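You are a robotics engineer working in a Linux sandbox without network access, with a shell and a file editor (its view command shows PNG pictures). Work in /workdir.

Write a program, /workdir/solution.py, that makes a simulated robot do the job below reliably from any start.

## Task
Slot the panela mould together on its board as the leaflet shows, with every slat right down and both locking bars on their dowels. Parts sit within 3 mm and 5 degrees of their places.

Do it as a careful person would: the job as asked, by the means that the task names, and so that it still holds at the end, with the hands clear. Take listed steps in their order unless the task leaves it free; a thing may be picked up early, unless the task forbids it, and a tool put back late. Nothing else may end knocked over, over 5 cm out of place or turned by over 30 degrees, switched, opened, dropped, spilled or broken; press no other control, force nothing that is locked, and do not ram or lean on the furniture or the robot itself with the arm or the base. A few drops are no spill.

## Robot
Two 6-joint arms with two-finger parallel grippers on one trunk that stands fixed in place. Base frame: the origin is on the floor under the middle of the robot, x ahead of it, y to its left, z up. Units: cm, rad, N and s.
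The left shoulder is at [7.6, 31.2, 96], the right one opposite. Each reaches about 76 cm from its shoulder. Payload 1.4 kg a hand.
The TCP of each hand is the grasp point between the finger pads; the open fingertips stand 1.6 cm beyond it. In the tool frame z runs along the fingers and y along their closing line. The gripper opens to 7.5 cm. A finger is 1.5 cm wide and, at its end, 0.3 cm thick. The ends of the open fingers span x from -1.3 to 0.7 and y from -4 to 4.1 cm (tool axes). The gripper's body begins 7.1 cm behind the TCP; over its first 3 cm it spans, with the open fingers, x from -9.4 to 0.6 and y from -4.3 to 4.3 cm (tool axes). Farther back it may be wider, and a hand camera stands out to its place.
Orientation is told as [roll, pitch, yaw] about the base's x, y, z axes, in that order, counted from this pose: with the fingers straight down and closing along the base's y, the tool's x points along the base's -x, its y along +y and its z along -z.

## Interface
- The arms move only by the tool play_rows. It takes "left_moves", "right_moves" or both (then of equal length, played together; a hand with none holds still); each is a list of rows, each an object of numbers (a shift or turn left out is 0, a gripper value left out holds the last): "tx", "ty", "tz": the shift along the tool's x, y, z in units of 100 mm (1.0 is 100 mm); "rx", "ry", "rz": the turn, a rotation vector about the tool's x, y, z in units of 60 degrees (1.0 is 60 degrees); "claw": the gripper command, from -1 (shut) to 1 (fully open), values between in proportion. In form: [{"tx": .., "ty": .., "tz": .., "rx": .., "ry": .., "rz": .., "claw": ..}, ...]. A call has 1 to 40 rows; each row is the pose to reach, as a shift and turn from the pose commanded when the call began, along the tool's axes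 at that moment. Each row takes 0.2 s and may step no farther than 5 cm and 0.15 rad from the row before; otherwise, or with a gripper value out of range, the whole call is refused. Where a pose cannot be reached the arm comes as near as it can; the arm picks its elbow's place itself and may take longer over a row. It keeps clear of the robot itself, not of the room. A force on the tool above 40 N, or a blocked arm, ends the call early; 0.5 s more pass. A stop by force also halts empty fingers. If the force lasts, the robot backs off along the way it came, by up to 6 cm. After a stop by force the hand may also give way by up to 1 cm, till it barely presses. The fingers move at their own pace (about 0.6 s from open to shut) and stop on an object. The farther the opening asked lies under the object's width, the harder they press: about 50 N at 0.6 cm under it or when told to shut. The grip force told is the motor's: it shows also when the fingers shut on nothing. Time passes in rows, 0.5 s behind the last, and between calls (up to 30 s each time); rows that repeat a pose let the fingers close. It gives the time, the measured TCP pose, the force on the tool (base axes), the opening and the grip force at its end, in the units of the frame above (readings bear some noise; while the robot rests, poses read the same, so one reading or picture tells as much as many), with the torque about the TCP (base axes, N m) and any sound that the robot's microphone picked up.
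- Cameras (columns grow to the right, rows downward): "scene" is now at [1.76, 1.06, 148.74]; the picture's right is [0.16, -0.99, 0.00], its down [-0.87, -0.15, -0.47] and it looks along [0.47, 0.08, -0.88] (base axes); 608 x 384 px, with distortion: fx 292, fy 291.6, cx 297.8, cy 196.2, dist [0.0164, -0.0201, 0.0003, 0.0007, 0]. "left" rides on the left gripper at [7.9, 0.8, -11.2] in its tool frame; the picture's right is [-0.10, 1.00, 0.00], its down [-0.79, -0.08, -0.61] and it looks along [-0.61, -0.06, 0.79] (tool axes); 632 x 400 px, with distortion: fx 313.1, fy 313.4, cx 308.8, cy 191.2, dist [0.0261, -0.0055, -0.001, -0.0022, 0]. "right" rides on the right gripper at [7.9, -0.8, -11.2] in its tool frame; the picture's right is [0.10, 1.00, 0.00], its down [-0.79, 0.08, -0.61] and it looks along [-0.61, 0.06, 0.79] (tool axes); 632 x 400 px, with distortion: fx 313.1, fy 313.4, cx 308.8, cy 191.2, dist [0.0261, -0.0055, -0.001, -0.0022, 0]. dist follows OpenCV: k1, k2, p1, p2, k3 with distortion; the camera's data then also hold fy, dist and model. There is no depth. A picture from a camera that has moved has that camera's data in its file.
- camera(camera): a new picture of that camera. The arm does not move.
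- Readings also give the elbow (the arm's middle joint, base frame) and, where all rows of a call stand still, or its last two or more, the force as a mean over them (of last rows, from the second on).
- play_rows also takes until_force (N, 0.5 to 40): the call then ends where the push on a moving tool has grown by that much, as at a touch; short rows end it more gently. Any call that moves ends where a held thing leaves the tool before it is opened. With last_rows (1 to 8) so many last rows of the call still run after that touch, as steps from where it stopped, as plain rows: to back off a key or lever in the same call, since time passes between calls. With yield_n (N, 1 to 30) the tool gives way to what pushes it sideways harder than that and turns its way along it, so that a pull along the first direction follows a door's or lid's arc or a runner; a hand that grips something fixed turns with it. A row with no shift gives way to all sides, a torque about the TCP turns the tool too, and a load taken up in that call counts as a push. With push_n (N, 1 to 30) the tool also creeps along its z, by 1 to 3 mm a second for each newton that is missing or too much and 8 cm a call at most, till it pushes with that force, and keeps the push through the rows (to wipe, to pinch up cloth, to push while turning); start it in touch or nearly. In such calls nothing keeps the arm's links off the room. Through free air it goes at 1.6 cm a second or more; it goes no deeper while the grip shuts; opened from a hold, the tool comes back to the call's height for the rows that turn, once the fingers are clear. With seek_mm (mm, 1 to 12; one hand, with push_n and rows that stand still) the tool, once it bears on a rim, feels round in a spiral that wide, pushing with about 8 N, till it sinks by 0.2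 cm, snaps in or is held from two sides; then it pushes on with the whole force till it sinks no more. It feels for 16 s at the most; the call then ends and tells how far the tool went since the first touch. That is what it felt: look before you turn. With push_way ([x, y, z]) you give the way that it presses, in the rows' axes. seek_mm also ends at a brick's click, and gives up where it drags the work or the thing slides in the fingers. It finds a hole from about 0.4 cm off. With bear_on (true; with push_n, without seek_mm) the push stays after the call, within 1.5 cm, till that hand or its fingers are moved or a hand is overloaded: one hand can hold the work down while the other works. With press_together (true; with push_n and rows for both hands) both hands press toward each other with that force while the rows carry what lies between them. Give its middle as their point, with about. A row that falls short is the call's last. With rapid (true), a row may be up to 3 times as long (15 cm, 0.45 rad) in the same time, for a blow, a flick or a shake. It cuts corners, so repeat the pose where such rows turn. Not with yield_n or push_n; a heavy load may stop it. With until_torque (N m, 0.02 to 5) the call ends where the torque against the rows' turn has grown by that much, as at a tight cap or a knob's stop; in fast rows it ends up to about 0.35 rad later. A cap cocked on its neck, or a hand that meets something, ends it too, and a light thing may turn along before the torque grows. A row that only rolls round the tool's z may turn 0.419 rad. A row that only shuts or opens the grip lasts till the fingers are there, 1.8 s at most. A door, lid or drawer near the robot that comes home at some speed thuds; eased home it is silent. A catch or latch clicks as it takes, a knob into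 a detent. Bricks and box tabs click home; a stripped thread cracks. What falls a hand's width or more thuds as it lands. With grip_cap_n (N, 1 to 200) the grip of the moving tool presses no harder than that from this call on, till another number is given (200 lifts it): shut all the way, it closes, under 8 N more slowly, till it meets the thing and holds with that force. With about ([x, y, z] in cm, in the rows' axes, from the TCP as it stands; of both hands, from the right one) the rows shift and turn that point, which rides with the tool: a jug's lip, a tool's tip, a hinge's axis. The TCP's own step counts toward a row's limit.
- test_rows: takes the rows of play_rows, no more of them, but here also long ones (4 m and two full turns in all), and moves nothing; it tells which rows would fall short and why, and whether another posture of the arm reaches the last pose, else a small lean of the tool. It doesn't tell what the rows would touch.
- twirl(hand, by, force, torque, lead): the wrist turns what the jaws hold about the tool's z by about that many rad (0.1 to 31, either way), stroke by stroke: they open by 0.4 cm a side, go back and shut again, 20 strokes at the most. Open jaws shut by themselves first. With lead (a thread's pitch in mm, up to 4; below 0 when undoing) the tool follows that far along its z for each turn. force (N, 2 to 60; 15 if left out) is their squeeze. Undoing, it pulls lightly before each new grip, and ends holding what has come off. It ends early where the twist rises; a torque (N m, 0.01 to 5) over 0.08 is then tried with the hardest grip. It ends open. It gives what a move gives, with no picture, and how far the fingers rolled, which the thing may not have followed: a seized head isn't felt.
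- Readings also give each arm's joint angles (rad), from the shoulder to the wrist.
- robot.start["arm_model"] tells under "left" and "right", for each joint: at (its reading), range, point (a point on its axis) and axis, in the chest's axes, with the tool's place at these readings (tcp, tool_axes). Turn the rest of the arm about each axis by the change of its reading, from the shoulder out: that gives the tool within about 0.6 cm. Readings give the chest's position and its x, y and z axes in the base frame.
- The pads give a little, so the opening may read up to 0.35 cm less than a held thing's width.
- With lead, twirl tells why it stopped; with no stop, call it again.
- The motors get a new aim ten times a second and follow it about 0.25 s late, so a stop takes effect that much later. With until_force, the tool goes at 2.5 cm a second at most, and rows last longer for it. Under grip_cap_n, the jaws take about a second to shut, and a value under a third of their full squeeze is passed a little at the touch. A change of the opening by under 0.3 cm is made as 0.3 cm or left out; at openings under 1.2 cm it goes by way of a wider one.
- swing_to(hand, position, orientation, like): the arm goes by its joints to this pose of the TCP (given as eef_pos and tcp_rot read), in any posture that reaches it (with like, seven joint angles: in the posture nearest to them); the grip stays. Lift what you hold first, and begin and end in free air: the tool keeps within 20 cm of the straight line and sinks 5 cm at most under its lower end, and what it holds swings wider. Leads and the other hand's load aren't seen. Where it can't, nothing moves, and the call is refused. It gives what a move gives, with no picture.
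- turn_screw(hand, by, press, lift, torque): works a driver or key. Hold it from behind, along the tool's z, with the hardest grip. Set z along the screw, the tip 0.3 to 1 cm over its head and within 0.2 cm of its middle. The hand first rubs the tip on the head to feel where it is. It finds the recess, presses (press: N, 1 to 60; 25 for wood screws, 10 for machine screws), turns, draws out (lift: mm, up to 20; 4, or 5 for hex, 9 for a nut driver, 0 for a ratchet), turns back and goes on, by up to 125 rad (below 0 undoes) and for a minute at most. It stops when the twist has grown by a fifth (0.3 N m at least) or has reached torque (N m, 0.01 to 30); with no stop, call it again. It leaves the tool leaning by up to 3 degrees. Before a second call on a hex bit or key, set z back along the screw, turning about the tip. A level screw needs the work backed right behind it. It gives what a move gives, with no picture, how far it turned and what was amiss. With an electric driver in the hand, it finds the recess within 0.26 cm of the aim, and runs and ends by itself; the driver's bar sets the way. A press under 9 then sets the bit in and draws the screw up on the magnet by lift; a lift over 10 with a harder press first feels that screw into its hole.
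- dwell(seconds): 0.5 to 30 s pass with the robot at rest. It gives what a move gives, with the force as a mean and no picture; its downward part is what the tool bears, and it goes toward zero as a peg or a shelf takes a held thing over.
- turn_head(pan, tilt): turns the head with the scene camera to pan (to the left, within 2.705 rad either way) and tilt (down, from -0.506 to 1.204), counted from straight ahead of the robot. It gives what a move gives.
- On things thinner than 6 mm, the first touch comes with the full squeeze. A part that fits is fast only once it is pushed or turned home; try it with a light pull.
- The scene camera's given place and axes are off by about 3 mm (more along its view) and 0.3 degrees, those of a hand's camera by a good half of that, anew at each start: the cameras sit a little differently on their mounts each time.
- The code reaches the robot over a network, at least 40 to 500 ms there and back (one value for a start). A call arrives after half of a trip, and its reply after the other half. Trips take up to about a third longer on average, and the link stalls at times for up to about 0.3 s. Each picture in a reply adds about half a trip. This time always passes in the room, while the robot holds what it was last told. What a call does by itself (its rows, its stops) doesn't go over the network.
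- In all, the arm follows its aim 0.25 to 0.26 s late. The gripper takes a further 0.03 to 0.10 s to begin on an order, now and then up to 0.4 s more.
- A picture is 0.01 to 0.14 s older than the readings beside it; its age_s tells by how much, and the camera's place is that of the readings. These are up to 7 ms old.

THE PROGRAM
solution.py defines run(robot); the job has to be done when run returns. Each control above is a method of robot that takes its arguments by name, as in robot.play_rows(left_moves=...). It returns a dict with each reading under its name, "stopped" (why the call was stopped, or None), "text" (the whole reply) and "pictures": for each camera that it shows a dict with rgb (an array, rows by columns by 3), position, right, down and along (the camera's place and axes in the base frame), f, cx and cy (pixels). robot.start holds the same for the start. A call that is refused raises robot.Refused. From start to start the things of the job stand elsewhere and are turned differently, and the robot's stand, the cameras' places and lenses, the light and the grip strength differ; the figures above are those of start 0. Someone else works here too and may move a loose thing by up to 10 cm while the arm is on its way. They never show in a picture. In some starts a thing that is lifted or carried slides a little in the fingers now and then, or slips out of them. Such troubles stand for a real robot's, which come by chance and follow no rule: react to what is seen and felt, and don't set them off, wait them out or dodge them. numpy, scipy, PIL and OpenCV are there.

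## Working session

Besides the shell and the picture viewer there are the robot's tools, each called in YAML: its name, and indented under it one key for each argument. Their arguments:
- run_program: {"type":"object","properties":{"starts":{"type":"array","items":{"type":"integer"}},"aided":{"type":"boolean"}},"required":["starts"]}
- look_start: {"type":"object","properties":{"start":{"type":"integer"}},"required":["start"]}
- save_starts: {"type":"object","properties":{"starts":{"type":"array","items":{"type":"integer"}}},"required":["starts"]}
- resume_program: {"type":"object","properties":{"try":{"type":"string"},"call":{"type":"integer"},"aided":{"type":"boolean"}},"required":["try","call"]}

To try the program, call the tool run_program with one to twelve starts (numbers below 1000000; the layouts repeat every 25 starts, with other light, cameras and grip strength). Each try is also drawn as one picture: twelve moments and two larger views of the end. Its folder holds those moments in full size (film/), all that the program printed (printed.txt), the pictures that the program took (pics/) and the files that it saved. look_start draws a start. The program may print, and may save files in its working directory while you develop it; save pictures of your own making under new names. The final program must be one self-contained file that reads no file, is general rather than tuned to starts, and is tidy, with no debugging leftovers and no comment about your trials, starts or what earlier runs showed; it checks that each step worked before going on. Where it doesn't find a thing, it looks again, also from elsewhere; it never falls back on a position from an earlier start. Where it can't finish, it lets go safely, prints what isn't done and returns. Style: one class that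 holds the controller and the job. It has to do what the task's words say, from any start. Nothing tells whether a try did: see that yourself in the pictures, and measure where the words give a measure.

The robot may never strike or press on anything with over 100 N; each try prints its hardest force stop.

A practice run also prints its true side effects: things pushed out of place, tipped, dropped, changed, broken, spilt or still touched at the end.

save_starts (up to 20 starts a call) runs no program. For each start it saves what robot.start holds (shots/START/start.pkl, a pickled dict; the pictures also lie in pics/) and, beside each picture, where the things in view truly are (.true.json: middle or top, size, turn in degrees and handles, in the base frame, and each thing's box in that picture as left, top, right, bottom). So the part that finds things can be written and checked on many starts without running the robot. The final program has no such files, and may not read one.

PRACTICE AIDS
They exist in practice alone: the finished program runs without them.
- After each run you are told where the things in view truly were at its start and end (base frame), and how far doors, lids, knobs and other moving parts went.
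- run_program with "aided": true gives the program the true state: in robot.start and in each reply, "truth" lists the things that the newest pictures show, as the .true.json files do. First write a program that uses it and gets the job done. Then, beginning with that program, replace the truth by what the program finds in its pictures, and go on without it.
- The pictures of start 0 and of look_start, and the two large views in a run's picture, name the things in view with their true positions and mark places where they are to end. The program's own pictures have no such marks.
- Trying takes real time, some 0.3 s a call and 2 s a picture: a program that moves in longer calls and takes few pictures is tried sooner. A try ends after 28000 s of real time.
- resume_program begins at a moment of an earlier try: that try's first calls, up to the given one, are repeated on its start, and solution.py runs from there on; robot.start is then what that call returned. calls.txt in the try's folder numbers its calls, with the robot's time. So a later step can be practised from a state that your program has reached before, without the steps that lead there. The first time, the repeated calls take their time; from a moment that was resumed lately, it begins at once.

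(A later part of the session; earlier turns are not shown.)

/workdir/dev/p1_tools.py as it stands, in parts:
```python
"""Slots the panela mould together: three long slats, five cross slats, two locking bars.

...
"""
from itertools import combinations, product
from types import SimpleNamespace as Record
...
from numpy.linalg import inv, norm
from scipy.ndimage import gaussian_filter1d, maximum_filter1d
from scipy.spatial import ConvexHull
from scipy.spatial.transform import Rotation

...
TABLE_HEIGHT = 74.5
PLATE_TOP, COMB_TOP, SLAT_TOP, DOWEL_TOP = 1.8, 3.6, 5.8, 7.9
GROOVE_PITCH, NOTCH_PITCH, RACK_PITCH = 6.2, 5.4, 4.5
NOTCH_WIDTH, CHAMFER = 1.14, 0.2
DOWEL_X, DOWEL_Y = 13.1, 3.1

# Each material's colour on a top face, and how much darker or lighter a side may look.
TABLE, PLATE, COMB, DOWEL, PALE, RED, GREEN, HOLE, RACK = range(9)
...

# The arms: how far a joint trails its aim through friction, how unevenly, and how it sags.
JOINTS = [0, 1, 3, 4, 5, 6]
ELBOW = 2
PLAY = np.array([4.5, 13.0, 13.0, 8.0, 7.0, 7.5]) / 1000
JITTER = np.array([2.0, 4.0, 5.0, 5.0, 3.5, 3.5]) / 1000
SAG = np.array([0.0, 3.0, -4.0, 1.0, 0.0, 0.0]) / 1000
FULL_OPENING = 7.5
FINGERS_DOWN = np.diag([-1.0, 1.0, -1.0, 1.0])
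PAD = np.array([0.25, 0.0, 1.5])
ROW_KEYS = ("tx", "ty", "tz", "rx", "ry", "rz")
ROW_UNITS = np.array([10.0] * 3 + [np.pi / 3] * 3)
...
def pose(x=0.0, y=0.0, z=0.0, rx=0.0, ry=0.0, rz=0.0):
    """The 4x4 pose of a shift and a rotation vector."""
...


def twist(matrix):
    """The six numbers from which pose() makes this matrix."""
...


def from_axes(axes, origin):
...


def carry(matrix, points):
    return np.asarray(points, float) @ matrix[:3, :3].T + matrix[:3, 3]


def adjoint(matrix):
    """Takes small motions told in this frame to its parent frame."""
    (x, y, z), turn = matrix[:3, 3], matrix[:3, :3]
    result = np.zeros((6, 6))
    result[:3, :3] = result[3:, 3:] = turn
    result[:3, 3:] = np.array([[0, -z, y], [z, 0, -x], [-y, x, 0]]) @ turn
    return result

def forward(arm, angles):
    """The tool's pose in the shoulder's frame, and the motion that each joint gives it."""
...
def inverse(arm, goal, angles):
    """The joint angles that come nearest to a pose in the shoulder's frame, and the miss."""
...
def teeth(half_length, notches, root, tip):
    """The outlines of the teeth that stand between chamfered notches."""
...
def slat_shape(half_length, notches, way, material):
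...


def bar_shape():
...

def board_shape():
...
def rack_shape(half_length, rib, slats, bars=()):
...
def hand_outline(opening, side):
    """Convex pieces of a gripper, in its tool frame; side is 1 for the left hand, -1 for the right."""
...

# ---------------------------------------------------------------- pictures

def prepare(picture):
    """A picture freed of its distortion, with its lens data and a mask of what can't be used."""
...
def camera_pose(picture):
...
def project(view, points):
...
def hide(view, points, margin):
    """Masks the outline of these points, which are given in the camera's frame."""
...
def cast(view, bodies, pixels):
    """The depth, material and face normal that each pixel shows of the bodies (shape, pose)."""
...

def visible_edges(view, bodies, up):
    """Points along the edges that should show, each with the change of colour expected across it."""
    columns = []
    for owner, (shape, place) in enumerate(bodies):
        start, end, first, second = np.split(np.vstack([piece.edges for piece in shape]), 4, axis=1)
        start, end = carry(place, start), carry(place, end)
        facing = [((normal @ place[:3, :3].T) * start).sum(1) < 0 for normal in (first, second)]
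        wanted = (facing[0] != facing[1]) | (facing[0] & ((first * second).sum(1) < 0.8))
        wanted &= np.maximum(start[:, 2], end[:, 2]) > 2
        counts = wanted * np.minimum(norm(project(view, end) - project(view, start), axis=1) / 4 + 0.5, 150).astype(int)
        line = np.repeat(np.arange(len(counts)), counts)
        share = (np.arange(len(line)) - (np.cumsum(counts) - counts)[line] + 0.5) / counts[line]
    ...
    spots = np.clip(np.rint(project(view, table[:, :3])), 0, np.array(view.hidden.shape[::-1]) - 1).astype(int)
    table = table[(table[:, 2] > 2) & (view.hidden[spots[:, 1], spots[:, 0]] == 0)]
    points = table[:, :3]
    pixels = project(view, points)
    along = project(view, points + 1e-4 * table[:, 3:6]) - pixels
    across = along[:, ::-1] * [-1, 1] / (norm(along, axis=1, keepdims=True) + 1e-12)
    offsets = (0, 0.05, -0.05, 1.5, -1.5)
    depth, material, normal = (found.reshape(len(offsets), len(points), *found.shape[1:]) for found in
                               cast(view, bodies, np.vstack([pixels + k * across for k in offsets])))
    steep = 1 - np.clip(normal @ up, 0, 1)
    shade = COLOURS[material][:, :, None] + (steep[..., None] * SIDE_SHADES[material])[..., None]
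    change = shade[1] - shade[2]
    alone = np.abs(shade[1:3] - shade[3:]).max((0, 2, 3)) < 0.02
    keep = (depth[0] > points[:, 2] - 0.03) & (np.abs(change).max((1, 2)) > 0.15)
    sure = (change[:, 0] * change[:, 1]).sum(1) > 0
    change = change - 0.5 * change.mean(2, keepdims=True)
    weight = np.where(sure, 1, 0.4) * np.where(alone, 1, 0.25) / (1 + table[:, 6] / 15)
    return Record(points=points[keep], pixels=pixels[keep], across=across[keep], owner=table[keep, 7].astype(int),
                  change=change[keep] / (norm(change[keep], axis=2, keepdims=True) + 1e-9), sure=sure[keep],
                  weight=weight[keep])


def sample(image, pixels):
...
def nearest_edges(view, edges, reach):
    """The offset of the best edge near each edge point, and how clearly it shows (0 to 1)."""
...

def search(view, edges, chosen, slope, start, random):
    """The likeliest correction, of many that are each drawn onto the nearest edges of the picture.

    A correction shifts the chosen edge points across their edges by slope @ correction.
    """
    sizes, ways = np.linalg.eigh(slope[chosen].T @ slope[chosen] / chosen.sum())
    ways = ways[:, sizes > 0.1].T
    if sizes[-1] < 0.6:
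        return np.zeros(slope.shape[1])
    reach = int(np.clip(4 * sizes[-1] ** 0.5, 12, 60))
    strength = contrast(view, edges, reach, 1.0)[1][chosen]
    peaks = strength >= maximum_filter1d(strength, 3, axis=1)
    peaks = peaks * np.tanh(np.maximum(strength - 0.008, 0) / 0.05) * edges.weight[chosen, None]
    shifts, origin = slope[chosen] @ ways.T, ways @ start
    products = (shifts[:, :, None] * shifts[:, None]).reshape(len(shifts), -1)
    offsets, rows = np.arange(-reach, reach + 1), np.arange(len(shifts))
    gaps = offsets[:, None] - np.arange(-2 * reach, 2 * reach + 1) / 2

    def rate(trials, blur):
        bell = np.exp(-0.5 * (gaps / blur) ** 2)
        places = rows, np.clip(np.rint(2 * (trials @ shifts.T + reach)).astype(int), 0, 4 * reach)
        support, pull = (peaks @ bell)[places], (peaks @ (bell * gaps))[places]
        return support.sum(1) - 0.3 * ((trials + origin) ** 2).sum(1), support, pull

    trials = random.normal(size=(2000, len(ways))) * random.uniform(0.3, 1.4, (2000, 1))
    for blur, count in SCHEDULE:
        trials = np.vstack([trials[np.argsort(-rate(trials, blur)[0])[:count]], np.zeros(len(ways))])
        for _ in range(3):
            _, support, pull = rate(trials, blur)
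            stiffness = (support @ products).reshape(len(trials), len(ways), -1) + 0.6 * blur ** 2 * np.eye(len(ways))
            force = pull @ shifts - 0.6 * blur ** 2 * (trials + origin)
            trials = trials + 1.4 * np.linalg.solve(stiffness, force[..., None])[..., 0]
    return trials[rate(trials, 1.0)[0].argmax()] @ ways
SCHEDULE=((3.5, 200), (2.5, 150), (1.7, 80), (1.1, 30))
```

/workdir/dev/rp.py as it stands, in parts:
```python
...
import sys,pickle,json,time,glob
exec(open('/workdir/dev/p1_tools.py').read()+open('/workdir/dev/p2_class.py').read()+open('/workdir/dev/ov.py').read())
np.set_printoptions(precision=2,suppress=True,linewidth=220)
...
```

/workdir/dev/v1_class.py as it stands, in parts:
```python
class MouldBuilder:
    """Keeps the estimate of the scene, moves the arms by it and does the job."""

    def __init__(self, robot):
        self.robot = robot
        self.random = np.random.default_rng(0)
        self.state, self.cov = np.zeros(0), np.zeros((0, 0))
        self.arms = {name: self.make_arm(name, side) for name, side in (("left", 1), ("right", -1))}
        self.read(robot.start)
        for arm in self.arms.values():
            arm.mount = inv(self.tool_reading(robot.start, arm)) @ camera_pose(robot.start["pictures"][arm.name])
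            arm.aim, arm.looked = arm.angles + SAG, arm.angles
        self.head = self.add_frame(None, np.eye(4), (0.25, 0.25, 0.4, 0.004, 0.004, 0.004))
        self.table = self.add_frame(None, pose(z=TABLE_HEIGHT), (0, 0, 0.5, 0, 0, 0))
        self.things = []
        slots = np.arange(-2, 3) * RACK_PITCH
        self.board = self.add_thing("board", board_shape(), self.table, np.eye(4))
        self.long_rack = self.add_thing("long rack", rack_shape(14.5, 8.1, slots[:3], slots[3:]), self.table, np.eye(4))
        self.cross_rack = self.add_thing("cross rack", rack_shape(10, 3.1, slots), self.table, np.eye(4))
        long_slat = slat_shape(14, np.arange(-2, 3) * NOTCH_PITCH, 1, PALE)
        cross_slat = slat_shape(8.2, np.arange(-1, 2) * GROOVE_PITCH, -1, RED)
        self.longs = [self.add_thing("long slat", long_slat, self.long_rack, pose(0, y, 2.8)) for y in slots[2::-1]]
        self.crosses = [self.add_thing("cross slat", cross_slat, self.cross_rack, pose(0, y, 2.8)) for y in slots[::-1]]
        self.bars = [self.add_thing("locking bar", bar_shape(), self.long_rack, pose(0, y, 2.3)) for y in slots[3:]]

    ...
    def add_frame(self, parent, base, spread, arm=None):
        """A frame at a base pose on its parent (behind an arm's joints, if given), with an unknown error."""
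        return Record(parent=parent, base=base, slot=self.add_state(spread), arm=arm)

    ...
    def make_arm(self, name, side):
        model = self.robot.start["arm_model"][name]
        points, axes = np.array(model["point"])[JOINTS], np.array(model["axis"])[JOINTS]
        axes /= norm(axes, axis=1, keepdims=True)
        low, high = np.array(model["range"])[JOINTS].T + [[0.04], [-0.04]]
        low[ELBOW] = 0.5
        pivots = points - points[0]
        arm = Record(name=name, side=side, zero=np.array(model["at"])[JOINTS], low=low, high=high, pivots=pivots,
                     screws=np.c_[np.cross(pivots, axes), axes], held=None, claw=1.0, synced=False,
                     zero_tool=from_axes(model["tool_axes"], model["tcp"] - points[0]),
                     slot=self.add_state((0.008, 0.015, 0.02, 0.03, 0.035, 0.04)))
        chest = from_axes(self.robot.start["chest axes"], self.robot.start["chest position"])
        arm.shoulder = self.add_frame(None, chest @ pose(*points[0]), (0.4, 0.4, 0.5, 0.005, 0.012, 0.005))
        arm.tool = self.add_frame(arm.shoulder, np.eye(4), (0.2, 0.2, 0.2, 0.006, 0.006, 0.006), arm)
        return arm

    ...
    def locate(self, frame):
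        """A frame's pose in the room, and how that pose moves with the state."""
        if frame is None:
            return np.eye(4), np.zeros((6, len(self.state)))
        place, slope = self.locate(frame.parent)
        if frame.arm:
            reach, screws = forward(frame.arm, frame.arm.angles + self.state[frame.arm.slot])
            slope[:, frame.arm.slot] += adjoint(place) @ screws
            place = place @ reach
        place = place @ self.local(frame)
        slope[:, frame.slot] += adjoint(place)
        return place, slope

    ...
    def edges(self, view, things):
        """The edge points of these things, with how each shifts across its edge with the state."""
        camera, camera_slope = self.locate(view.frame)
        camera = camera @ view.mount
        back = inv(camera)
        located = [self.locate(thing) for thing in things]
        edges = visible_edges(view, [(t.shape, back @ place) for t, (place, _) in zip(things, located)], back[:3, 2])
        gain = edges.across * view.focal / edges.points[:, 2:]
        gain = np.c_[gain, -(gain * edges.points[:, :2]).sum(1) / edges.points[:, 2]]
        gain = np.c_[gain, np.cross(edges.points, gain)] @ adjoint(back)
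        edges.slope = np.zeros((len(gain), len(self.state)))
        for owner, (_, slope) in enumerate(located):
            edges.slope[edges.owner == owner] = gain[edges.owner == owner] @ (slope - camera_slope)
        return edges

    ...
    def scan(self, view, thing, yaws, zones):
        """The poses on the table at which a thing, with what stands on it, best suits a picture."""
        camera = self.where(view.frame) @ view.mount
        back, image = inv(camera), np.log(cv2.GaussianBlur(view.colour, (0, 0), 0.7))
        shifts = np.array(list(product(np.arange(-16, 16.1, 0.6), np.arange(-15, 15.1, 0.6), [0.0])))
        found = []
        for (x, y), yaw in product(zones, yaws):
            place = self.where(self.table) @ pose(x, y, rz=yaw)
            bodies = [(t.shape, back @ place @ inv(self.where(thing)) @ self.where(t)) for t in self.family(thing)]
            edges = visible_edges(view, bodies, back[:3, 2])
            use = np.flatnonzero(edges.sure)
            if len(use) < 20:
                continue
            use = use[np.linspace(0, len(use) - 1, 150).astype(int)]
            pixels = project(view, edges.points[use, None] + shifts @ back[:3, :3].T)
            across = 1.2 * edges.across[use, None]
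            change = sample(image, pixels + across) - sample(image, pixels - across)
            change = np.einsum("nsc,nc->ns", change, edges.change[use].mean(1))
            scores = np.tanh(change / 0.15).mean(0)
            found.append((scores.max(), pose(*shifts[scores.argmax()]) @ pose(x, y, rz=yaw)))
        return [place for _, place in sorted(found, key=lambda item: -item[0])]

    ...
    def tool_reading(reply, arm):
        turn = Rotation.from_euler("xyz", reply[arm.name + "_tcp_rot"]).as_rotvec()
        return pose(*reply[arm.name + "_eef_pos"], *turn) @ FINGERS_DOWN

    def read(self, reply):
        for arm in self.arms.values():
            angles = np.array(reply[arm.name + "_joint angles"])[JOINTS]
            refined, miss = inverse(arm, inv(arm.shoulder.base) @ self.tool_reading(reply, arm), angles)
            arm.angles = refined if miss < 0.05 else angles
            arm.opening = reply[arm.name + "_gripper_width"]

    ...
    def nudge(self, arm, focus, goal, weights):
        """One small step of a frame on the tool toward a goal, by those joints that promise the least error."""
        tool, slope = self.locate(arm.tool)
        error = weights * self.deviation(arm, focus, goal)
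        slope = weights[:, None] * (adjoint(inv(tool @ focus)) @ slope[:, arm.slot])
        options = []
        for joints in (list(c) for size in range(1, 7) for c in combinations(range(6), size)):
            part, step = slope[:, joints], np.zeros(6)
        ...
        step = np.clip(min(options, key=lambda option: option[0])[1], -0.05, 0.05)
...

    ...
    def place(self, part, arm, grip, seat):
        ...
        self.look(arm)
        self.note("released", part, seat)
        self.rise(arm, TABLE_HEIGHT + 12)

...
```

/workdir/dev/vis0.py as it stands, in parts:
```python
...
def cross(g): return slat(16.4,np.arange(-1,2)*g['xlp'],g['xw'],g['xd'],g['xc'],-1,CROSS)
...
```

View /workdir/pics/o.png

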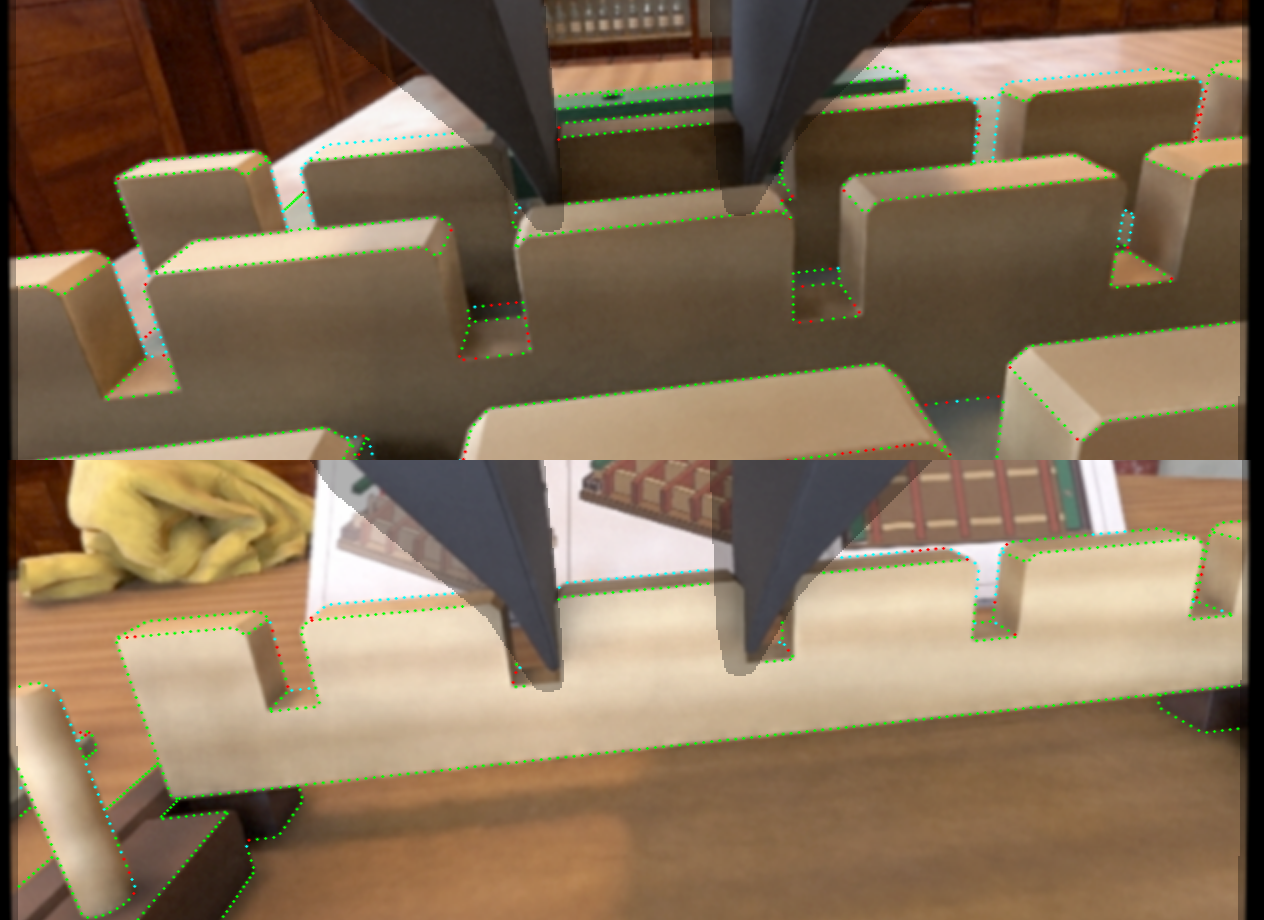

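```bash
cd /workdir/dev; python3 - <<'EOF'
s=open('p1_tools.py').read()
s=s.replace("from scipy.ndimage import gaussian_filter1d, maximum_filter1d\nfrom scipy.spatial import ConvexHull\n","from scipy.ndimage import maximum_filter1d\nfrom scipy.spatial import ConvexHull, KDTree\n")
s=s.replace('''DOWEL_X, DOWEL_Y = 13.1, 3.1
''','''DOWEL_X, DOWEL_Y = 13.1, 3.1
QUARTER = np.pi / 2
''')
a=s.index("# Each material's colour"); b=s.index("# The arms: how far")
s=s[:a]+'''# Each material's colour on a top face, and how a side may differ: in shade, in light, against glare.
TABLE, PLATE, COMB, DOWEL, PALE, RED, GREEN, HOLE, RACK = range(9)
COLOURS = np.log(12.0 + np.array([[146, 99, 64], [148, 101, 61], [77, 56, 49], [205, 175, 135], [205, 164, 116],
                                  [139, 71, 49], [74, 114, 86], [15, 37, 26], [88, 87, 74]]))
COLOURS = np.repeat(COLOURS[:, None], 3, axis=1)
COLOURS[TABLE, 2] = np.log([245, 235, 230])
SIDE_SHADES = np.array([[0, 0], [-0.35, 0.3], [-0.45, 0.1], [-0.1, 0.1], [-0.45, 0.15],
                        [-0.35, 0.2], [-0.4, 0.15], [0, 0], [-0.3, 0.2]])[:, [0, 1, 0]]

# The relief of the table is kept on a grid with this corner, cell and size.
GRID_CORNER, GRID_CELL, GRID_SIZE = np.array([25.0, -55.0]), 0.1, (600, 1250)

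'''+s[b:]
s=s.replace("COLOURS[material][:, :, None] + (steep","COLOURS[material] + (steep")
s=s.replace("(np.abs(change).max((1, 2)) > 0.15)","(np.abs(change[:, :2]).max((1, 2)) > 0.15)")
s=s.replace('''def visible_edges(view, bodies, up):
    """Points along the edges that should show, each with the change of colour expected across it."""
    columns = []
    for owner, (shape, place) in enumerate(bodies):''','''def visible_edges(view, bodies, up, screens=()):
    """Points along the bodies' edges that should show, each with the change of colour expected across it."""
    columns = []
    for owner, (shape, place) in enumerate(bodies):''')
s=s.replace("cast(view, bodies, np.vstack(","cast(view, [*bodies, *screens], np.vstack(")
s=s.replace('''def carry(matrix, points):
    return np.asarray(points, float) @ matrix[:3, :3].T + matrix[:3, 3]
''','''def carry(matrix, points):
    """The points moved by a pose, or by each of a stack of poses."""
    return np.asarray(points, float) @ matrix[..., :3, :3].swapaxes(-1, -2) + matrix[..., None, :3, 3]


def poses(places, angles):
    """A stack of poses, from their origins and their roll, pitch and yaw."""
    stack = np.tile(np.eye(4), (len(places), 1, 1))
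    stack[:, :3, :3], stack[:, :3, 3] = Rotation.from_euler("xyz", angles).as_matrix(), places
    return stack
''')
s=s.replace('''# ---------------------------------------------------------------- pictures
''','''def hand_cloud(opening, side, mount):
    """Points over a gripper and its camera, in the tool frame."""
    pieces = hand_outline(opening, side) + [carry(mount, list(product((-2, 2), (-2, 2), (-3.3, 0.2))))]
    return np.vstack([np.linspace(first, second, 7) for piece in pieces for first, second in combinations(piece, 2)])


def outline(shape):
    """Points along a shape's outer edges: place, direction and the normals of both faces there."""
    rows = []
    for piece in shape:
        for start, end, first, second in piece.edges.reshape(-1, 4, 3) if piece.material != HOLE else ():
            count = round(norm(end - start) / 1.4 + 0.1)
            for point in np.linspace(start, end, 2 * count + 1)[1::2]:
                if not any((other.planes @ [*point, 1]).max() < 1e-3 for other in shape if other is not piece):
                    rows.append([point, (end - start) / norm(end - start), first, second])
    return np.array(rows)


def grip(roll, spot, depth, width, gap, lengthwise, flip, lean):
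    """A way to hold a part: from the side that a roll brings up, with the fingertips at a spot on that side.

    The fingers close across the part, or lengthwise on one of its teeth. The hand comes in along the z of point.
    """
    point = pose(rx=roll) @ pose(rz=flip) @ pose(*spot) @ pose(z=-depth) @ pose(rz=QUARTER * lengthwise)
    leaning = point @ pose(ry=-lean)
    return Record(point=leaning if roll else point, tool=leaning @ FINGERS_DOWN @ pose(*-PAD), depth=depth,
                  width=width, gap=gap, cost=3 * abs(lean - 0.35) + 8 * max(0.0, lean - 0.7) + 0.1 * abs(spot[0]))


def upright_grips(spots, top, depth, width, lengthwise=False):
    """The grips by which a part can be set in its seat."""
    return [grip(0, (x, 0, top), depth, width, 0.7 if lengthwise else 1.4, lengthwise, flip, lean)
            for x, flip, lean in product(spots, (0, np.pi), np.radians(np.arange(10, 51, 5)))]


def rescue_grips(spots, half_width, half_height, tooth=0.0, notched_side=0):
    """The grips by which a part that has fallen over can be taken up."""
    found = []
    for x, flip, lean in product(spots, (0, np.pi), np.radians((0, 15, 30))):
        for roll in (-QUARTER, QUARTER):
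            found.append(grip(roll, (x, 0, half_width), 0.2 + half_width, 2 * half_height, 1.2, False, flip, lean))
            if tooth:
                y = 1.4 * notched_side * np.sin(roll) * np.cos(flip)
                found.append(grip(roll, (x, y, half_width), 0.7, tooth, 0.7, True, flip, lean))
        found.append(grip(np.pi, (x, 0, half_height), 1.0, 2 * half_width, 1.4, False, flip, lean))
    return found


def height_at(relief, points):
    cells = np.clip(np.rint((points[..., :2] - GRID_CORNER) / GRID_CELL).astype(int), 0, np.array(GRID_SIZE) - 1)
    return relief[cells[..., 0], cells[..., 1]]


# ---------------------------------------------------------------- pictures
''')
s=s.replace('''    for blur, count in SCHEDULE:
''','''    for blur, count in ((9, 300), (6, 300), (3.5, 200), (2.5, 150), (1.7, 80), (1.1, 30)):
        if blur > max(3.5, 0.8 * sizes[-1] ** 0.5):
            continue
''').replace("SCHEDULE=((3.5, 200), (2.5, 150), (1.7, 80), (1.1, 30))\n",'''

def edge_field(view, blur):
    """The edges of a picture, smeared: complex numbers whose angle is twice that of the edge's normal."""
    image = np.log(view.colour)
    field = ((cv2.Sobel(image, -1, 1, 0) + 1j * cv2.Sobel(image, -1, 0, 1)) ** 2).mean(2) / 64
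    field *= np.tanh(np.maximum(np.abs(field) ** 0.5 - 0.012, 0) / 0.04) / (np.abs(field) + 1e-9) * (view.hidden == 0)
    real, imaginary = (cv2.GaussianBlur(part.copy(), (0, 0), blur) for part in (field.real, field.imag))
    return (real + 1j * imaginary) * max(1.0, 0.7 * blur)


def suit(view, field, points, stack):
    """How well an outline suits a picture's edge field at each of a stack of poses in the camera's frame."""
    places = carry(stack, points[:, 0])
    eye = inv(stack)[:, :3, 3]
    facing = np.any([eye @ points[:, k].T > (points[:, 0] * points[:, k]).sum(1) for k in (2, 3)], axis=0)
    pixels = project(view, places)
    along = (project(view, carry(stack, points[:, 0] + 0.01 * points[:, 1])) - pixels) @ [1, 1j]
    spots = np.clip(np.rint(pixels).astype(int), 0, np.array(field.shape[::-1]) - 1)
    spots = spots[..., 1], spots[..., 0]
    agreement = -(field[spots] * np.conj(along) ** 2).real / (np.abs(along) ** 2 + 1e-12)
    return (facing * (agreement - 0.15 * (view.hidden[spots] == 0))).sum(1)
''')
open('p1_tools.py','w').write(s)
EOF
cat > p2_class.py <<'EOF'
class MouldBuilder:
    """Keeps the estimate of the scene, moves the arms by it and does the job.

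    A step that fails raises RuntimeError; the job then goes on from the state that the step left.
    """

    def __init__(self, robot):
        self.robot = robot
        self.random = np.random.default_rng(0)
        self.state, self.cov = np.zeros(0), np.zeros((0, 0))
        self.arms = [self.make_arm("left", 1), self.make_arm("right", -1)]
        self.read(robot.start)
        for arm in self.arms:
            arm.mount = inv(self.tool_reading(robot.start, arm)) @ camera_pose(robot.start["pictures"][arm.name])
            arm.aim, arm.looked = arm.angles + SAG, arm.angles
        self.head = self.add_frame(None, np.eye(4), (0.25, 0.25, 0.4, 0.004, 0.004, 0.004))
        self.table = self.add_frame(None, pose(z=TABLE_HEIGHT), (0, 0, 0.5, 0, 0, 0))
        self.things = []
        slots = np.arange(-2, 3) * RACK_PITCH
        self.long_rack = self.add_thing("long rack", rack_shape(14.5, 8.1, slots[:3], slots[3:]), self.table, pose())
        self.cross_rack = self.add_thing("cross rack", rack_shape(10, 3.1, slots), self.table, pose())
        self.board = self.add_thing("board", board_shape(), self.table, pose(rz=-QUARTER))
        self.layers = [self.long_slats(slots[2::-1]), self.cross_slats(slots[::-1]), self.locking_bars(slots[3:])]

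    # ------------------------------------------------------------ the parts and their seats

    def long_slats(self, slots):
        tooth = NOTCH_PITCH - NOTCH_WIDTH
        layer = Record(name="long slat", shape=slat_shape(14, np.arange(-2, 3) * NOTCH_PITCH, 1, PALE), span=13,
                       grips=upright_grips((-2.7, 2.7), 2, 1.4, tooth, True),
                       rescues=rescue_grips((-8.1, -2.7, 2.7, 8.1), 0.5, 2, tooth, 1),
                       seats=[self.make_seat(self.board, pose(0, k * GROOVE_PITCH, PLATE_TOP + 2), 1.8)
                              for k in (1, 0, -1)],
                       rests=[self.make_seat(self.long_rack, pose(0, y, 2.8), 1.0) for y in slots])
        return self.add_parts(layer)

    def cross_slats(self, slots):
        layer = Record(name="cross slat", shape=slat_shape(8.2, np.arange(-1, 2) * GROOVE_PITCH, -1, RED), span=6.2,
                       grips=upright_grips((-3.1, -2.3), 2, 1.4, 1.0),
                       rescues=rescue_grips((-3.1, 3.1), 0.5, 2, GROOVE_PITCH - NOTCH_WIDTH, -1),
                       seats=[self.make_seat(self.board, pose(k * NOTCH_PITCH, 0, PLATE_TOP + 2, rz=QUARTER), 2.0, 4.0)
                              for k in range(-2, 3)],
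                       rests=[self.make_seat(self.cross_rack, pose(0, y, 2.8), 1.0) for y in slots])
        return self.add_parts(layer)

    def locking_bars(self, slots):
        level = SLAT_TOP + 0.7
        layer = Record(name="locking bar", shape=bar_shape(), span=DOWEL_Y,
                       grips=upright_grips((0.0, -2.0), 0.7, 1.0, 1.8), rescues=rescue_grips((0.0, 4.0), 0.9, 0.7),
                       seats=[self.make_seat(self.board, pose(x, 0, level, rz=QUARTER), DOWEL_TOP - SLAT_TOP)
                              for x in (DOWEL_X, -DOWEL_X)],
                       rests=[self.make_seat(self.long_rack, pose(0, y, 2.3), 0.0) for y in slots] + [
                           self.make_seat(self.board, pose(NOTCH_PITCH / 2, 0, level, rz=QUARTER), 0.0)])
        return self.add_parts(layer)

    @staticmethod
    def make_seat(fixture, place, entry, first_entry=0.0):
        """A place for a part on the board or a rack, whose guides take the part this far above it."""
        return Record(fixture=fixture, place=place, entry=entry, first_entry=first_entry, part=None)

    def add_parts(self, layer):
        layer.parts = []
        for rest in layer.rests[:len(layer.seats)]:
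            part = rest.part = self.add_thing(layer.name, layer.shape, rest.fixture, rest.place)
            part.layer, part.seat, part.mishaps = layer, rest, 0
            layer.parts.append(part)
        return layer

    @staticmethod
    def assign(part, seat):
        if part.seat:
            part.seat.part = None
        part.seat = seat
        if seat:
            seat.part = part

    # ------------------------------------------------------------ the estimate

    def add_state(self, spread):
        slot = slice(len(self.state), len(self.state) + 6)
        self.state, self.cov = np.pad(self.state, (0, 6)), np.pad(self.cov, (0, 6))
        self.cov[slot, slot] = np.diag(np.square(spread))
        return slot

    def add_frame(self, parent, base, spread, arm=None):
        """A frame at a base pose on its parent (behind an arm's joints, if given), with an unknown error."""
        return Record(slot=self.add_state(spread), parent=parent, base=base, arm=arm)

    def add_thing(self, name, shape, parent, base):
        thing = self.add_frame(parent, base, (0.05, 0.05, 0.01, 0.003, 0.001, 0.003))
        thing.name, thing.shape, thing.known, thing.found, thing.shown = name, shape, False, 0.0, 0.0
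        thing.corners = np.vstack([piece.corners for piece in shape])
        self.things.append(thing)
        return thing

    def make_arm(self, name, side):
        model = self.robot.start["arm_model"][name]
        points, axes = np.array(model["point"])[JOINTS], np.array(model["axis"])[JOINTS]
        axes /= norm(axes, axis=1, keepdims=True)
        low, high = np.array(model["range"])[JOINTS].T + [[0.04], [-0.04]]
        low[ELBOW] = 0.45
        pivots = points - points[0]
        arm = Record(name=name, side=side, zero=np.array(model["at"])[JOINTS], low=low, high=high, pivots=pivots,
                     screws=np.c_[np.cross(pivots, axes), axes], held=None, grip=None, claw=1.0, synced=False,
                     zero_tool=from_axes(model["tool_axes"], model["tcp"] - points[0]),
                     slot=self.add_state((0.008, 0.015, 0.02, 0.03, 0.035, 0.04)))
        chest = from_axes(self.robot.start["chest axes"], self.robot.start["chest position"])
        arm.shoulder = self.add_frame(None, chest @ pose(*points[0]), (0.4, 0.4, 0.5, 0.005, 0.012, 0.005))
        arm.wrist = self.add_frame(arm.shoulder, pose(), (0.2, 0.2, 0.2, 0.006, 0.006, 0.006), arm)
        arm.tool = self.add_frame(arm.wrist, pose(), (0.02, 0.15, 0.02, 0.003, 0.003, 0.003))
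        return arm

    def local(self, frame):
        return frame.base @ pose(*self.state[frame.slot])

    def locate(self, frame):
        """A frame's pose in the room, and how that pose moves with the state."""
        if frame is None:
            return np.eye(4), np.zeros((6, len(self.state)))
        place, slope = self.locate(frame.parent)
        if frame.arm:
            reach, screws = forward(frame.arm, frame.arm.angles + self.state[frame.arm.slot])
            slope[:, frame.arm.slot] += adjoint(place) @ screws
            place = place @ reach
        place = place @ self.local(frame)
        slope[:, frame.slot] += adjoint(place)
        return place, slope

    def where(self, frame):
        return self.locate(frame)[0]

    def doubt(self, frame, spread, about=np.eye(4)):
        """Allows that a frame has moved by this much, along and about the axes of a pose on it."""
        root = adjoint(about) * np.array(spread)
        self.cov[frame.slot, frame.slot] += root @ root.T

    def attach(self, thing, parent, local, spread, about=np.eye(4)):
        """Lets a thing ride on a frame from now on."""
        thing.parent, thing.base, thing.known = parent, local, True
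        self.state[thing.slot] = self.cov[thing.slot] = self.cov[:, thing.slot] = 0
        self.doubt(thing, spread, about)

    def save(self):
        return self.state.copy(), self.cov.copy(), [(t.parent, t.base, t.known, t.found, t.shown) for t in self.things]

    def restore(self, saved):
        self.state, self.cov = saved[0].copy(), saved[1].copy()
        for thing, values in zip(self.things, saved[2]):
            thing.parent, thing.base, thing.known, thing.found, thing.shown = values

    def family(self, thing):
        return [other for other in self.things if other.known and (other is thing or other.parent is thing)]

    def standing(self, *apart):
        """The known things that no hand holds, apart from these."""
        apart += tuple(arm.held for arm in self.arms)
        return [thing for thing in self.things if thing.known and not any(thing is other for other in apart)]

    def match(self, thing):
        """The share of the edges of a thing, and of what stands on it, that the last picture showed in place."""
        family = self.family(thing)
        return sum(member.found for member in family) / (sum(member.shown for member in family) + 2)

    # ------------------------------------------------------------ seeing

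    def picture(self, arm=None):
        """A new picture from a hand's camera, or from the head's, with the hands masked."""
        name = arm.name if arm else "scene"
        picture = self.robot.camera(camera=name)["pictures"][name]
        view = prepare(picture)
        if arm:
            view.frame, view.mount = arm.wrist, arm.mount
            moved = min(1.0, norm(arm.angles - arm.looked) / 0.5) ** 0.5
            self.doubt(arm.wrist, (0.2 + moved) * np.array([0.1] * 3 + [0.0035] * 3))
            arm.looked = arm.angles
        else:
            view.frame, view.mount = self.head, np.eye(4)
            self.head.base = camera_pose(picture)
        back = inv(self.where(view.frame) @ view.mount)
        for other in self.arms:
            for piece in hand_outline(other.opening, other.side):
                corners = carry(back @ self.where(other.tool), piece)
                if corners[:, 2].min() > 1 or other is arm:
                    hide(view, corners, 5)
        return view

    def edges(self, view, things):
        """The edge points of these things, with how each shifts across its edge with the state."""
        camera, camera_slope = self.locate(view.frame)
        back = inv(camera @ view.mount)
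        located = [self.locate(thing) for thing in things]
        screens = [(other.shape, back @ self.where(other)) for other in self.things
                   if other.known and not any(other is thing for thing in things)]
        bodies = [(thing.shape, back @ place) for thing, (place, _) in zip(things, located)]
        edges = visible_edges(view, bodies, back[:3, 2], screens)
        gain = edges.across * view.focal / edges.points[:, 2:]
        gain = np.c_[gain, -(gain * edges.points[:, :2]).sum(1) / edges.points[:, 2]]
        gain = np.c_[gain, np.cross(edges.points, gain)] @ adjoint(back)
        edges.slope = np.zeros((len(gain), len(self.state)))
        for owner, (_, slope) in enumerate(located):
            edges.slope[edges.owner == owner] = gain[edges.owner == owner] @ (slope - camera_slope)
        return edges

    def fit(self, view, things):
        """Corrects the estimate by these things' edges in a picture; gives a score for how well they fit."""
        for thing in things:
            thing.found = thing.shown = 0.0
        root = np.linalg.cholesky(self.cov + 1e-10 * np.eye(len(self.state)))
        prior, change = self.state, np.zeros(len(self.state))
        for reach in (0, 0, 4, 3, 2.5) if things else ():
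            edges = self.edges(view, things)
            if len(edges.owner) < 15:
                break
            slope = edges.slope @ root
            if reach:
                offsets, clear = nearest_edges(view, edges, reach)
                step = np.zeros(len(change))
                for _ in range(5):
                    misses = offsets - slope @ step
                    weights = 1.5 * edges.weight * clear / (1 + (misses / (reach / 4)) ** 2)
                    information = np.eye(len(step)) + slope.T @ (slope * weights[:, None])
                    step = np.linalg.solve(information, slope.T @ (weights * offsets) - change)
            else:
                step = search(view, edges, slope, change, self.random)
            change = change + step
            self.state = prior + root @ change
        else:
            if things:
                self.cov = root @ np.linalg.solve(information, root.T)
                found = edges.weight * np.minimum(1, 2 * clear) * (np.abs(misses) < 1.1)
                for owner, thing in enumerate(things):
                    thing.found, thing.shown = found[edges.owner == owner].sum(), edges.weight[edges.owner == owner].sum()
                return found.sum() - 0.4 * edges.weight.sum()
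        self.state = prior
        return 0.0

    def fit_best(self, views, things, guesses):
        """Fits things from several guesses (a handicap and a call that sets the guess up); the best fit stays."""
        before, results = self.save(), []
        for handicap, guess in guesses:
            self.restore(before)
            guess()
            results.append((sum(self.fit(view, things) for view in views) - handicap, self.save()))
            if handicap == 0 and self.match(things[0]) > 0.85:
                break
        self.restore(max(results, key=lambda result: result[0])[1])

    def look(self, arm, target):
        """Corrects the estimate by a hand's camera; tells whether the target shows where it is expected."""
        view = self.picture(arm)
        if arm.held:
            self.doubt(arm.held, 0.1 * SLIDE, arm.grip.tool)
            self.fit_best([view], [arm.held], [(0, lambda: None)] + [
                (2 * size, partial(self.doubt, arm.held, size * SLIDE, arm.grip.tool)) for size in (1, 3)])
        for fixture in (self.board, self.long_rack, self.cross_rack):
            self.doubt(fixture, 0.1 * SHIFT)
        before = self.save()

        def loosen():
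            self.doubt(arm.wrist, (0.3, 0.3, 0.3, 0.015, 0.015, 0.015))
            self.doubt(target, 1.5 * SHIFT)

        self.fit_best([view], [target] + self.standing(target), [(0, lambda: None), (4, loosen)])
        if self.match(target) < 0.5:
            self.note("mismatch", target, self.match(target))
            self.restore(before)
            return False
        return True

    def scan(self, view, fixture):
        """The poses on the table at which the board or a rack, with what stands on it, best suits a picture."""
        back, image = inv(self.where(view.frame) @ view.mount), np.log(cv2.GaussianBlur(view.colour, (0, 0), 0.7))
        shifts = np.array(list(product(np.arange(-17, 17.1, 0.6), np.arange(-17, 17.1, 0.6), [0.0])))
        heading, found = twist(fixture.base)[5], []
        for y, turn in product((-26, 7, 40), np.radians(np.arange(-32, 33, 4))):
            place = pose(55, y, rz=heading + turn)
            shown = back @ self.where(self.table) @ place @ inv(self.where(fixture))
            edges = visible_edges(view, [(t.shape, shown @ self.where(t)) for t in self.family(fixture)], back[:3, 2])
            use = np.flatnonzero(edges.sure)
            if len(use) < 20:
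                continue
            use = use[np.linspace(0, len(use) - 1, 150).astype(int)]
            pixels = project(view, edges.points[use, None] + shifts @ back[:3, :3].T)
            across = 1.2 * edges.across[use, None]
            change = sample(image, pixels + across) - sample(image, pixels - across)
            scores = np.tanh(np.einsum("nsc,nc->ns", change, edges.change[use, :2].mean(1)) / 0.15).mean(0)
            found.append((scores.max(), pose(*shifts[scores.argmax()]) @ place))
        return [place for _, place in sorted(found, key=lambda item: -item[0])]

    def find(self, view, fixture):
        """Makes sure of the board's or a rack's place in a picture of the head's; tells whether it shows."""
        before = self.save()
        if fixture.known:
            self.doubt(fixture, SHIFT)
            self.fit(view, self.family(fixture))
            if self.match(fixture) > 0.75:
                return True
            self.restore(before)
        places = [self.local(fixture)] * fixture.known
        if not fixture.known:
            for thing in self.things:
                thing.known |= thing is fixture or thing.parent is fixture
        self.fit_best([view], self.family(fixture), [
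            (0, partial(self.attach, fixture, self.table, place, (0.6, 0.6, 0.01, 0.001, 0.001, 0.04)))
            for place in places + self.scan(view, fixture)[:4]])
        self.note("find", fixture, self.match(fixture))
        if self.match(fixture) < 0.55:
            self.restore(before)
            return False
        self.doubt(fixture, 0.5 * SHIFT)
        return True

    def survey(self, needed):
        """Finds the board and the racks with the head's camera; looks again from elsewhere for the needed ones."""
        for attempt, (pan, tilt) in enumerate(((0.15, 1.0), (0.45, 0.9), (-0.2, 0.9))):
            for arm in self.arms:
                self.park(arm, 4 * attempt)
            self.read(self.robot.turn_head(pan=pan, tilt=tilt))
            view = self.picture()
            missing = [fixture for fixture in (self.long_rack, self.cross_rack, self.board)
                       if not self.find(view, fixture) and any(fixture is other for other in needed)]
            if not missing:
                return
        raise RuntimeError(f"the {missing[0].name} is not to be seen")

    def hover(self, arm, spot, heading=0.0):
        """Takes a hand's camera to where it has a spot on the table in clear view."""
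        self.park(self.other(arm))
        way = spot - self.where(arm.shoulder)[:3, 3]
        options = [pose(*spot, rz=np.arctan2(way[1], way[0]) / 2 + heading) @ pose(ry=-lean) @ pose(-1, 0, 15) @ FINGERS_DOWN
                   for lean in (0.2, 0.35, 0.5, 0.65, 0.8)]
        self.travel(arm, min(options, key=lambda tool: round(self.solve(arm, tool, arm.zero)[1], 1)))

    def hunt(self, part, views, spread):
        """Looks for a part in any attitude around its last place; tells whether it was found."""
        last, points = self.where(part), outline(part.shape)
        relief, count, normal = self.relief(part), 60000, self.random.normal
        scatter = self.random.choice((0.15, 0.4, 1.0), (count, 1))
        places = last[:3, 3] + spread * (0.4 + scatter) * normal(size=(count, 3))
        angles = scatter * normal(size=(count, 3)) * (0.7, 0.15, 1.0) + (0, 0, np.arctan2(last[1, 0], last[0, 0]))
        angles[:, 0] += QUARTER * self.random.choice((0, 1, -1, 2), count, p=(0.25, 0.35, 0.35, 0.05))
        for first in range(0, count, 3000):
            spots = carry(poses(places[first:first + 3000], angles[first:first + 3000]), points[::2, 0])
            places[first:first + 3000, 2] += (height_at(relief, spots) - spots[..., 2]).max(1)
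        trials, backs = np.c_[places, angles], [inv(view.mount) for view in views]
        for blur, keep in ((0.5, 400), (0.4, 300), (0.3, 200), (0.2, 120), (0.12, 60)):
            fields = [edge_field(view, max(0.7, blur * view.focal[0] / norm(view.mount[:3, 3] - last[:3, 3])))
                      for view in views]

            def rate(batch):
                stacks = [poses(chunk[:, :3], chunk[:, 3:]) for chunk in np.array_split(batch, len(batch) // 3000 + 1)]
                return np.concatenate([sum(suit(view, field, points, back @ stack)
                                           for view, field, back in zip(views, fields, backs)) for stack in stacks])

            scores = rate(trials)
            trials, scores = trials[np.argsort(-scores)[:keep]], np.sort(scores)[::-1][:keep]
            for _ in range(40):
                steps = normal(size=trials.shape) * (self.random.random(trials.shape) < 0.5)
                children = trials + blur * steps * (1, 1, 1, 0.6, 0.1, 0.1) * self.random.choice((0.4, 1, 2), (keep, 1))
                rated = rate(children)
                trials, scores = np.where((rated > scores)[:, None], children, trials), np.maximum(rated, scores)
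        distinct = []
        for trial in trials[np.argsort(-scores)]:
            if all(np.abs((trial - other) * (1, 1, 1, 2, 10, 10)).max() > 0.8 for other in distinct):
                distinct.append(trial)
        stack = inv(self.where(self.table)) @ poses(*np.split(np.array(distinct[:8]), 2, axis=1))
        before, doubt = self.save(), (0.25, 0.25, 0.25, 0.08, 0.02, 0.02)
        self.fit_best(views, [part], [(1, partial(self.attach, part, self.table, place, doubt)) for place in stack])
        self.note("hunt", part, self.match(part), part.shown)
        if self.match(part) < 0.55:
            self.restore(before)
            return False
        if part.name == "locking bar" and self.where(part)[2, 2] < 0:
            self.attach(part, self.table, self.local(part) @ pose(rx=np.pi), np.zeros(6))
        self.doubt(part, (0.1, 0.1, 0.1, 0.03, 0.005, 0.005))
        return True

    def still(self, view):
        """Fixes a picture's camera in the room and masks the edges of the known things in it."""
        self.fit(view, self.standing())
        view.frame, view.mount = None, self.where(view.frame) @ view.mount
        return view

    def recover(self, part):
        """Finds a part that has fallen or been moved: from close by, else first with the head's camera."""
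        for attempt in range(3):
            if attempt:
                self.survey([self.board])
                if not self.hunt(part, [self.still(self.picture())], 8 * attempt):
                    continue
            spot, part.known = np.r_[self.where(part)[:2, 3], self.where(self.table)[2, 3] + 3], False
            arm, views = self.arms[0 if spot[1] > 0 else 1], []
            for heading in (-0.6, 0.6):
                self.hover(arm, spot, heading)
                if arm.opening < 7:
                    self.set_fingers(arm, FULL_OPENING)
                views.append(self.still(self.picture(arm)))
            if self.hunt(part, views, 4):
                return
        raise RuntimeError(f"a {part.name} is not to be seen")

    def lose(self, part):
        self.assign(part, None)
        self.attach(part, self.table, inv(self.where(self.table)) @ self.where(part), np.zeros(6))
        part.known = False

    # ------------------------------------------------------------ moving

    @staticmethod
    def tool_reading(reply, arm):
        turn = Rotation.from_euler("xyz", reply[arm.name + "_tcp_rot"]).as_rotvec()
        return pose(*reply[arm.name + "_eef_pos"], *turn) @ FINGERS_DOWN

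    def other(self, arm):
        return self.arms[arm is self.arms[0]]

    def read(self, reply):
        for arm in self.arms:
            angles = np.array(reply[arm.name + "_joint angles"])[JOINTS]
            refined, miss = inverse(arm, inv(arm.shoulder.base) @ self.tool_reading(reply, arm), angles)
            arm.angles = refined if miss < 0.05 else angles
            arm.opening = reply[arm.name + "_gripper_width"]

    def solve(self, arm, tool, start):
        """The joint readings, near to a start, at which the tool truly has this pose, and by how much they miss it."""
        offsets = self.state[arm.slot]
        goal = inv(self.where(arm.shoulder)) @ tool @ inv(self.local(arm.wrist) @ self.local(arm.tool))
        angles, miss = inverse(arm, goal, start + offsets)
        return angles - offsets, miss

    def play(self, arm, aims):
        """Sends the arm through these joint aims, one to a row, and checks that it still has what it held."""
        steps = []
        for last, aim in zip([arm.aim] + aims, aims):
            step = twist(inv(forward(arm, last)[0]) @ forward(arm, aim)[0])
            steps += list(np.linspace(last, aim, 2 + int(max(norm(step[:3]) / 4, norm(step[3:]) / 0.12)))[1:])
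        for first in range(0, len(steps), 40):
            back = inv(forward(arm, arm.aim)[0])
            rows = [dict(zip(ROW_KEYS, map(float, twist(back @ forward(arm, aim)[0]) / ROW_UNITS)), claw=arm.claw)
                    for aim in steps[first:first + 40]]
            reply = self.robot.play_rows(**{arm.name + "_moves": rows})
            self.read(reply)
            arm.aim = arm.angles if reply["stopped"] else steps[first:first + 40][-1]
            arm.synced &= not reply["stopped"]
            for hand in self.arms:
                if hand.held and hand.opening < hand.grip.width - 0.6:
                    part, hand.held = hand.held, None
                    self.lose(part)
                    raise RuntimeError(f"a {part.name} slipped out of the fingers")
            if reply["stopped"]:
                raise RuntimeError(reply["stopped"])

    def follow(self, arm, path):
        """Takes the joints along a path; their aims lead them by their friction."""
        aims, aim, anchor = [], arm.aim, arm.angles
        for angles in path:
            moving = np.abs(angles - anchor) > 0.002
            aim = np.where(moving, angles + SAG + PLAY * np.sign(angles - anchor), aim)
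            anchor = np.where(moving, angles, anchor)
            aims.append(aim)
        self.play(arm, aims)

    @staticmethod
    def shares(rows):
        """The shares of a way done after each row, with a soft start and end, at this many rows of top speed."""
        count = int(np.ceil(1.5 * max(rows, 0.1)))
        return (1 - np.cos(np.pi * np.arange(1, count + 1) / count)) / 2

    def move(self, arm, tool, pace=1.2):
        """Takes the tool to a pose nearby along a straight line, by at most pace in a row."""
        start = self.where(arm.tool)
        shift, turn = tool[:3, 3] - start[:3, 3], twist(inv(start) @ tool)[3:]
        path = [arm.angles]
        for share in self.shares(max(norm(shift) / pace, norm(turn) / 0.08)):
            path.append(self.solve(arm, pose(*shift * share) @ start @ pose(0, 0, 0, *turn * share), path[-1])[0])
        self.follow(arm, path[1:])

    def depth_under(self, arm, tool):
        """How far the hand and its load reach down below the safe height over all that is on the table."""
        points = hand_cloud(arm.opening, arm.side, arm.mount)[::3]
        if arm.held:
            points = np.vstack([points, carry(self.local(arm.held), arm.held.corners)])
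        tops = [carry(self.where(thing), thing.corners)[:, 2].max() for thing in self.standing()]
        return max(tops + [TABLE_HEIGHT + DOWEL_TOP]) + 1.7 - carry(tool, points)[:, 2].min()

    def rise(self, arm):
        tool = self.where(arm.tool)
        if (depth := self.depth_under(arm, tool)) > 0.6:
            self.move(arm, pose(z=depth) @ tool, 1.0)

    def sync(self, arm):
        """Commands the pose at which the arm stands, so that its command is known again."""
        arm.aim = arm.angles + SAG
        told = arm.shoulder.base @ forward(arm, arm.aim)[0]
        turn = Rotation.from_matrix((told @ FINGERS_DOWN)[:3, :3]).as_euler("xyz")
        self.read(self.robot.swing_to(hand=arm.name, position=told[:3, 3].tolist(), orientation=turn.tolist()))
        arm.synced = True

    def travel(self, arm, tool):
        """Takes the tool up, over everything on the table, and down to a pose."""
        self.rise(arm)
        if not arm.synced or (np.abs(arm.aim - SAG - arm.angles) > 2 * PLAY + 0.015).any():
            self.note("sync", arm.name, arm.synced, (arm.aim - SAG - arm.angles) * 1000)
            self.sync(arm)
        depth = max(0.0, self.depth_under(arm, tool))
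        start, end = self.where(arm.tool)[:3, 3], pose(z=depth) @ tool
        shift, turn = end[:3, 3] - start, self.solve(arm, end, arm.zero)[0] - arm.angles
        shoulder, path = self.where(arm.shoulder), []
        for share in self.shares(max(norm(shift) / (2.2 if arm.held else 3.2), norm(turn) / 0.12)):
            angles = arm.angles + share * turn
            way = shoulder @ forward(arm, angles + self.state[arm.slot])[0] @ self.local(arm.wrist) @ self.local(arm.tool)
            way[:3, 3] = start + share * shift
            arch = min(2.0, norm(shift) / 10) * np.sin(np.pi * share)
            path.append(self.solve(arm, pose(z=max(0.0, self.depth_under(arm, way) + arch)) @ way, angles)[0])
        self.follow(arm, path)
        if depth > 0.6:
            self.move(arm, tool)

    def park(self, arm, aside=0.0):
        tool = pose(25 - aside, (47 + aside) * arm.side, 97) @ FINGERS_DOWN
        if norm(tool[:3, 3] - self.where(arm.tool)[:3, 3]) > 3:
            self.travel(arm, tool)

    def deviation(self, arm, focus, goal):
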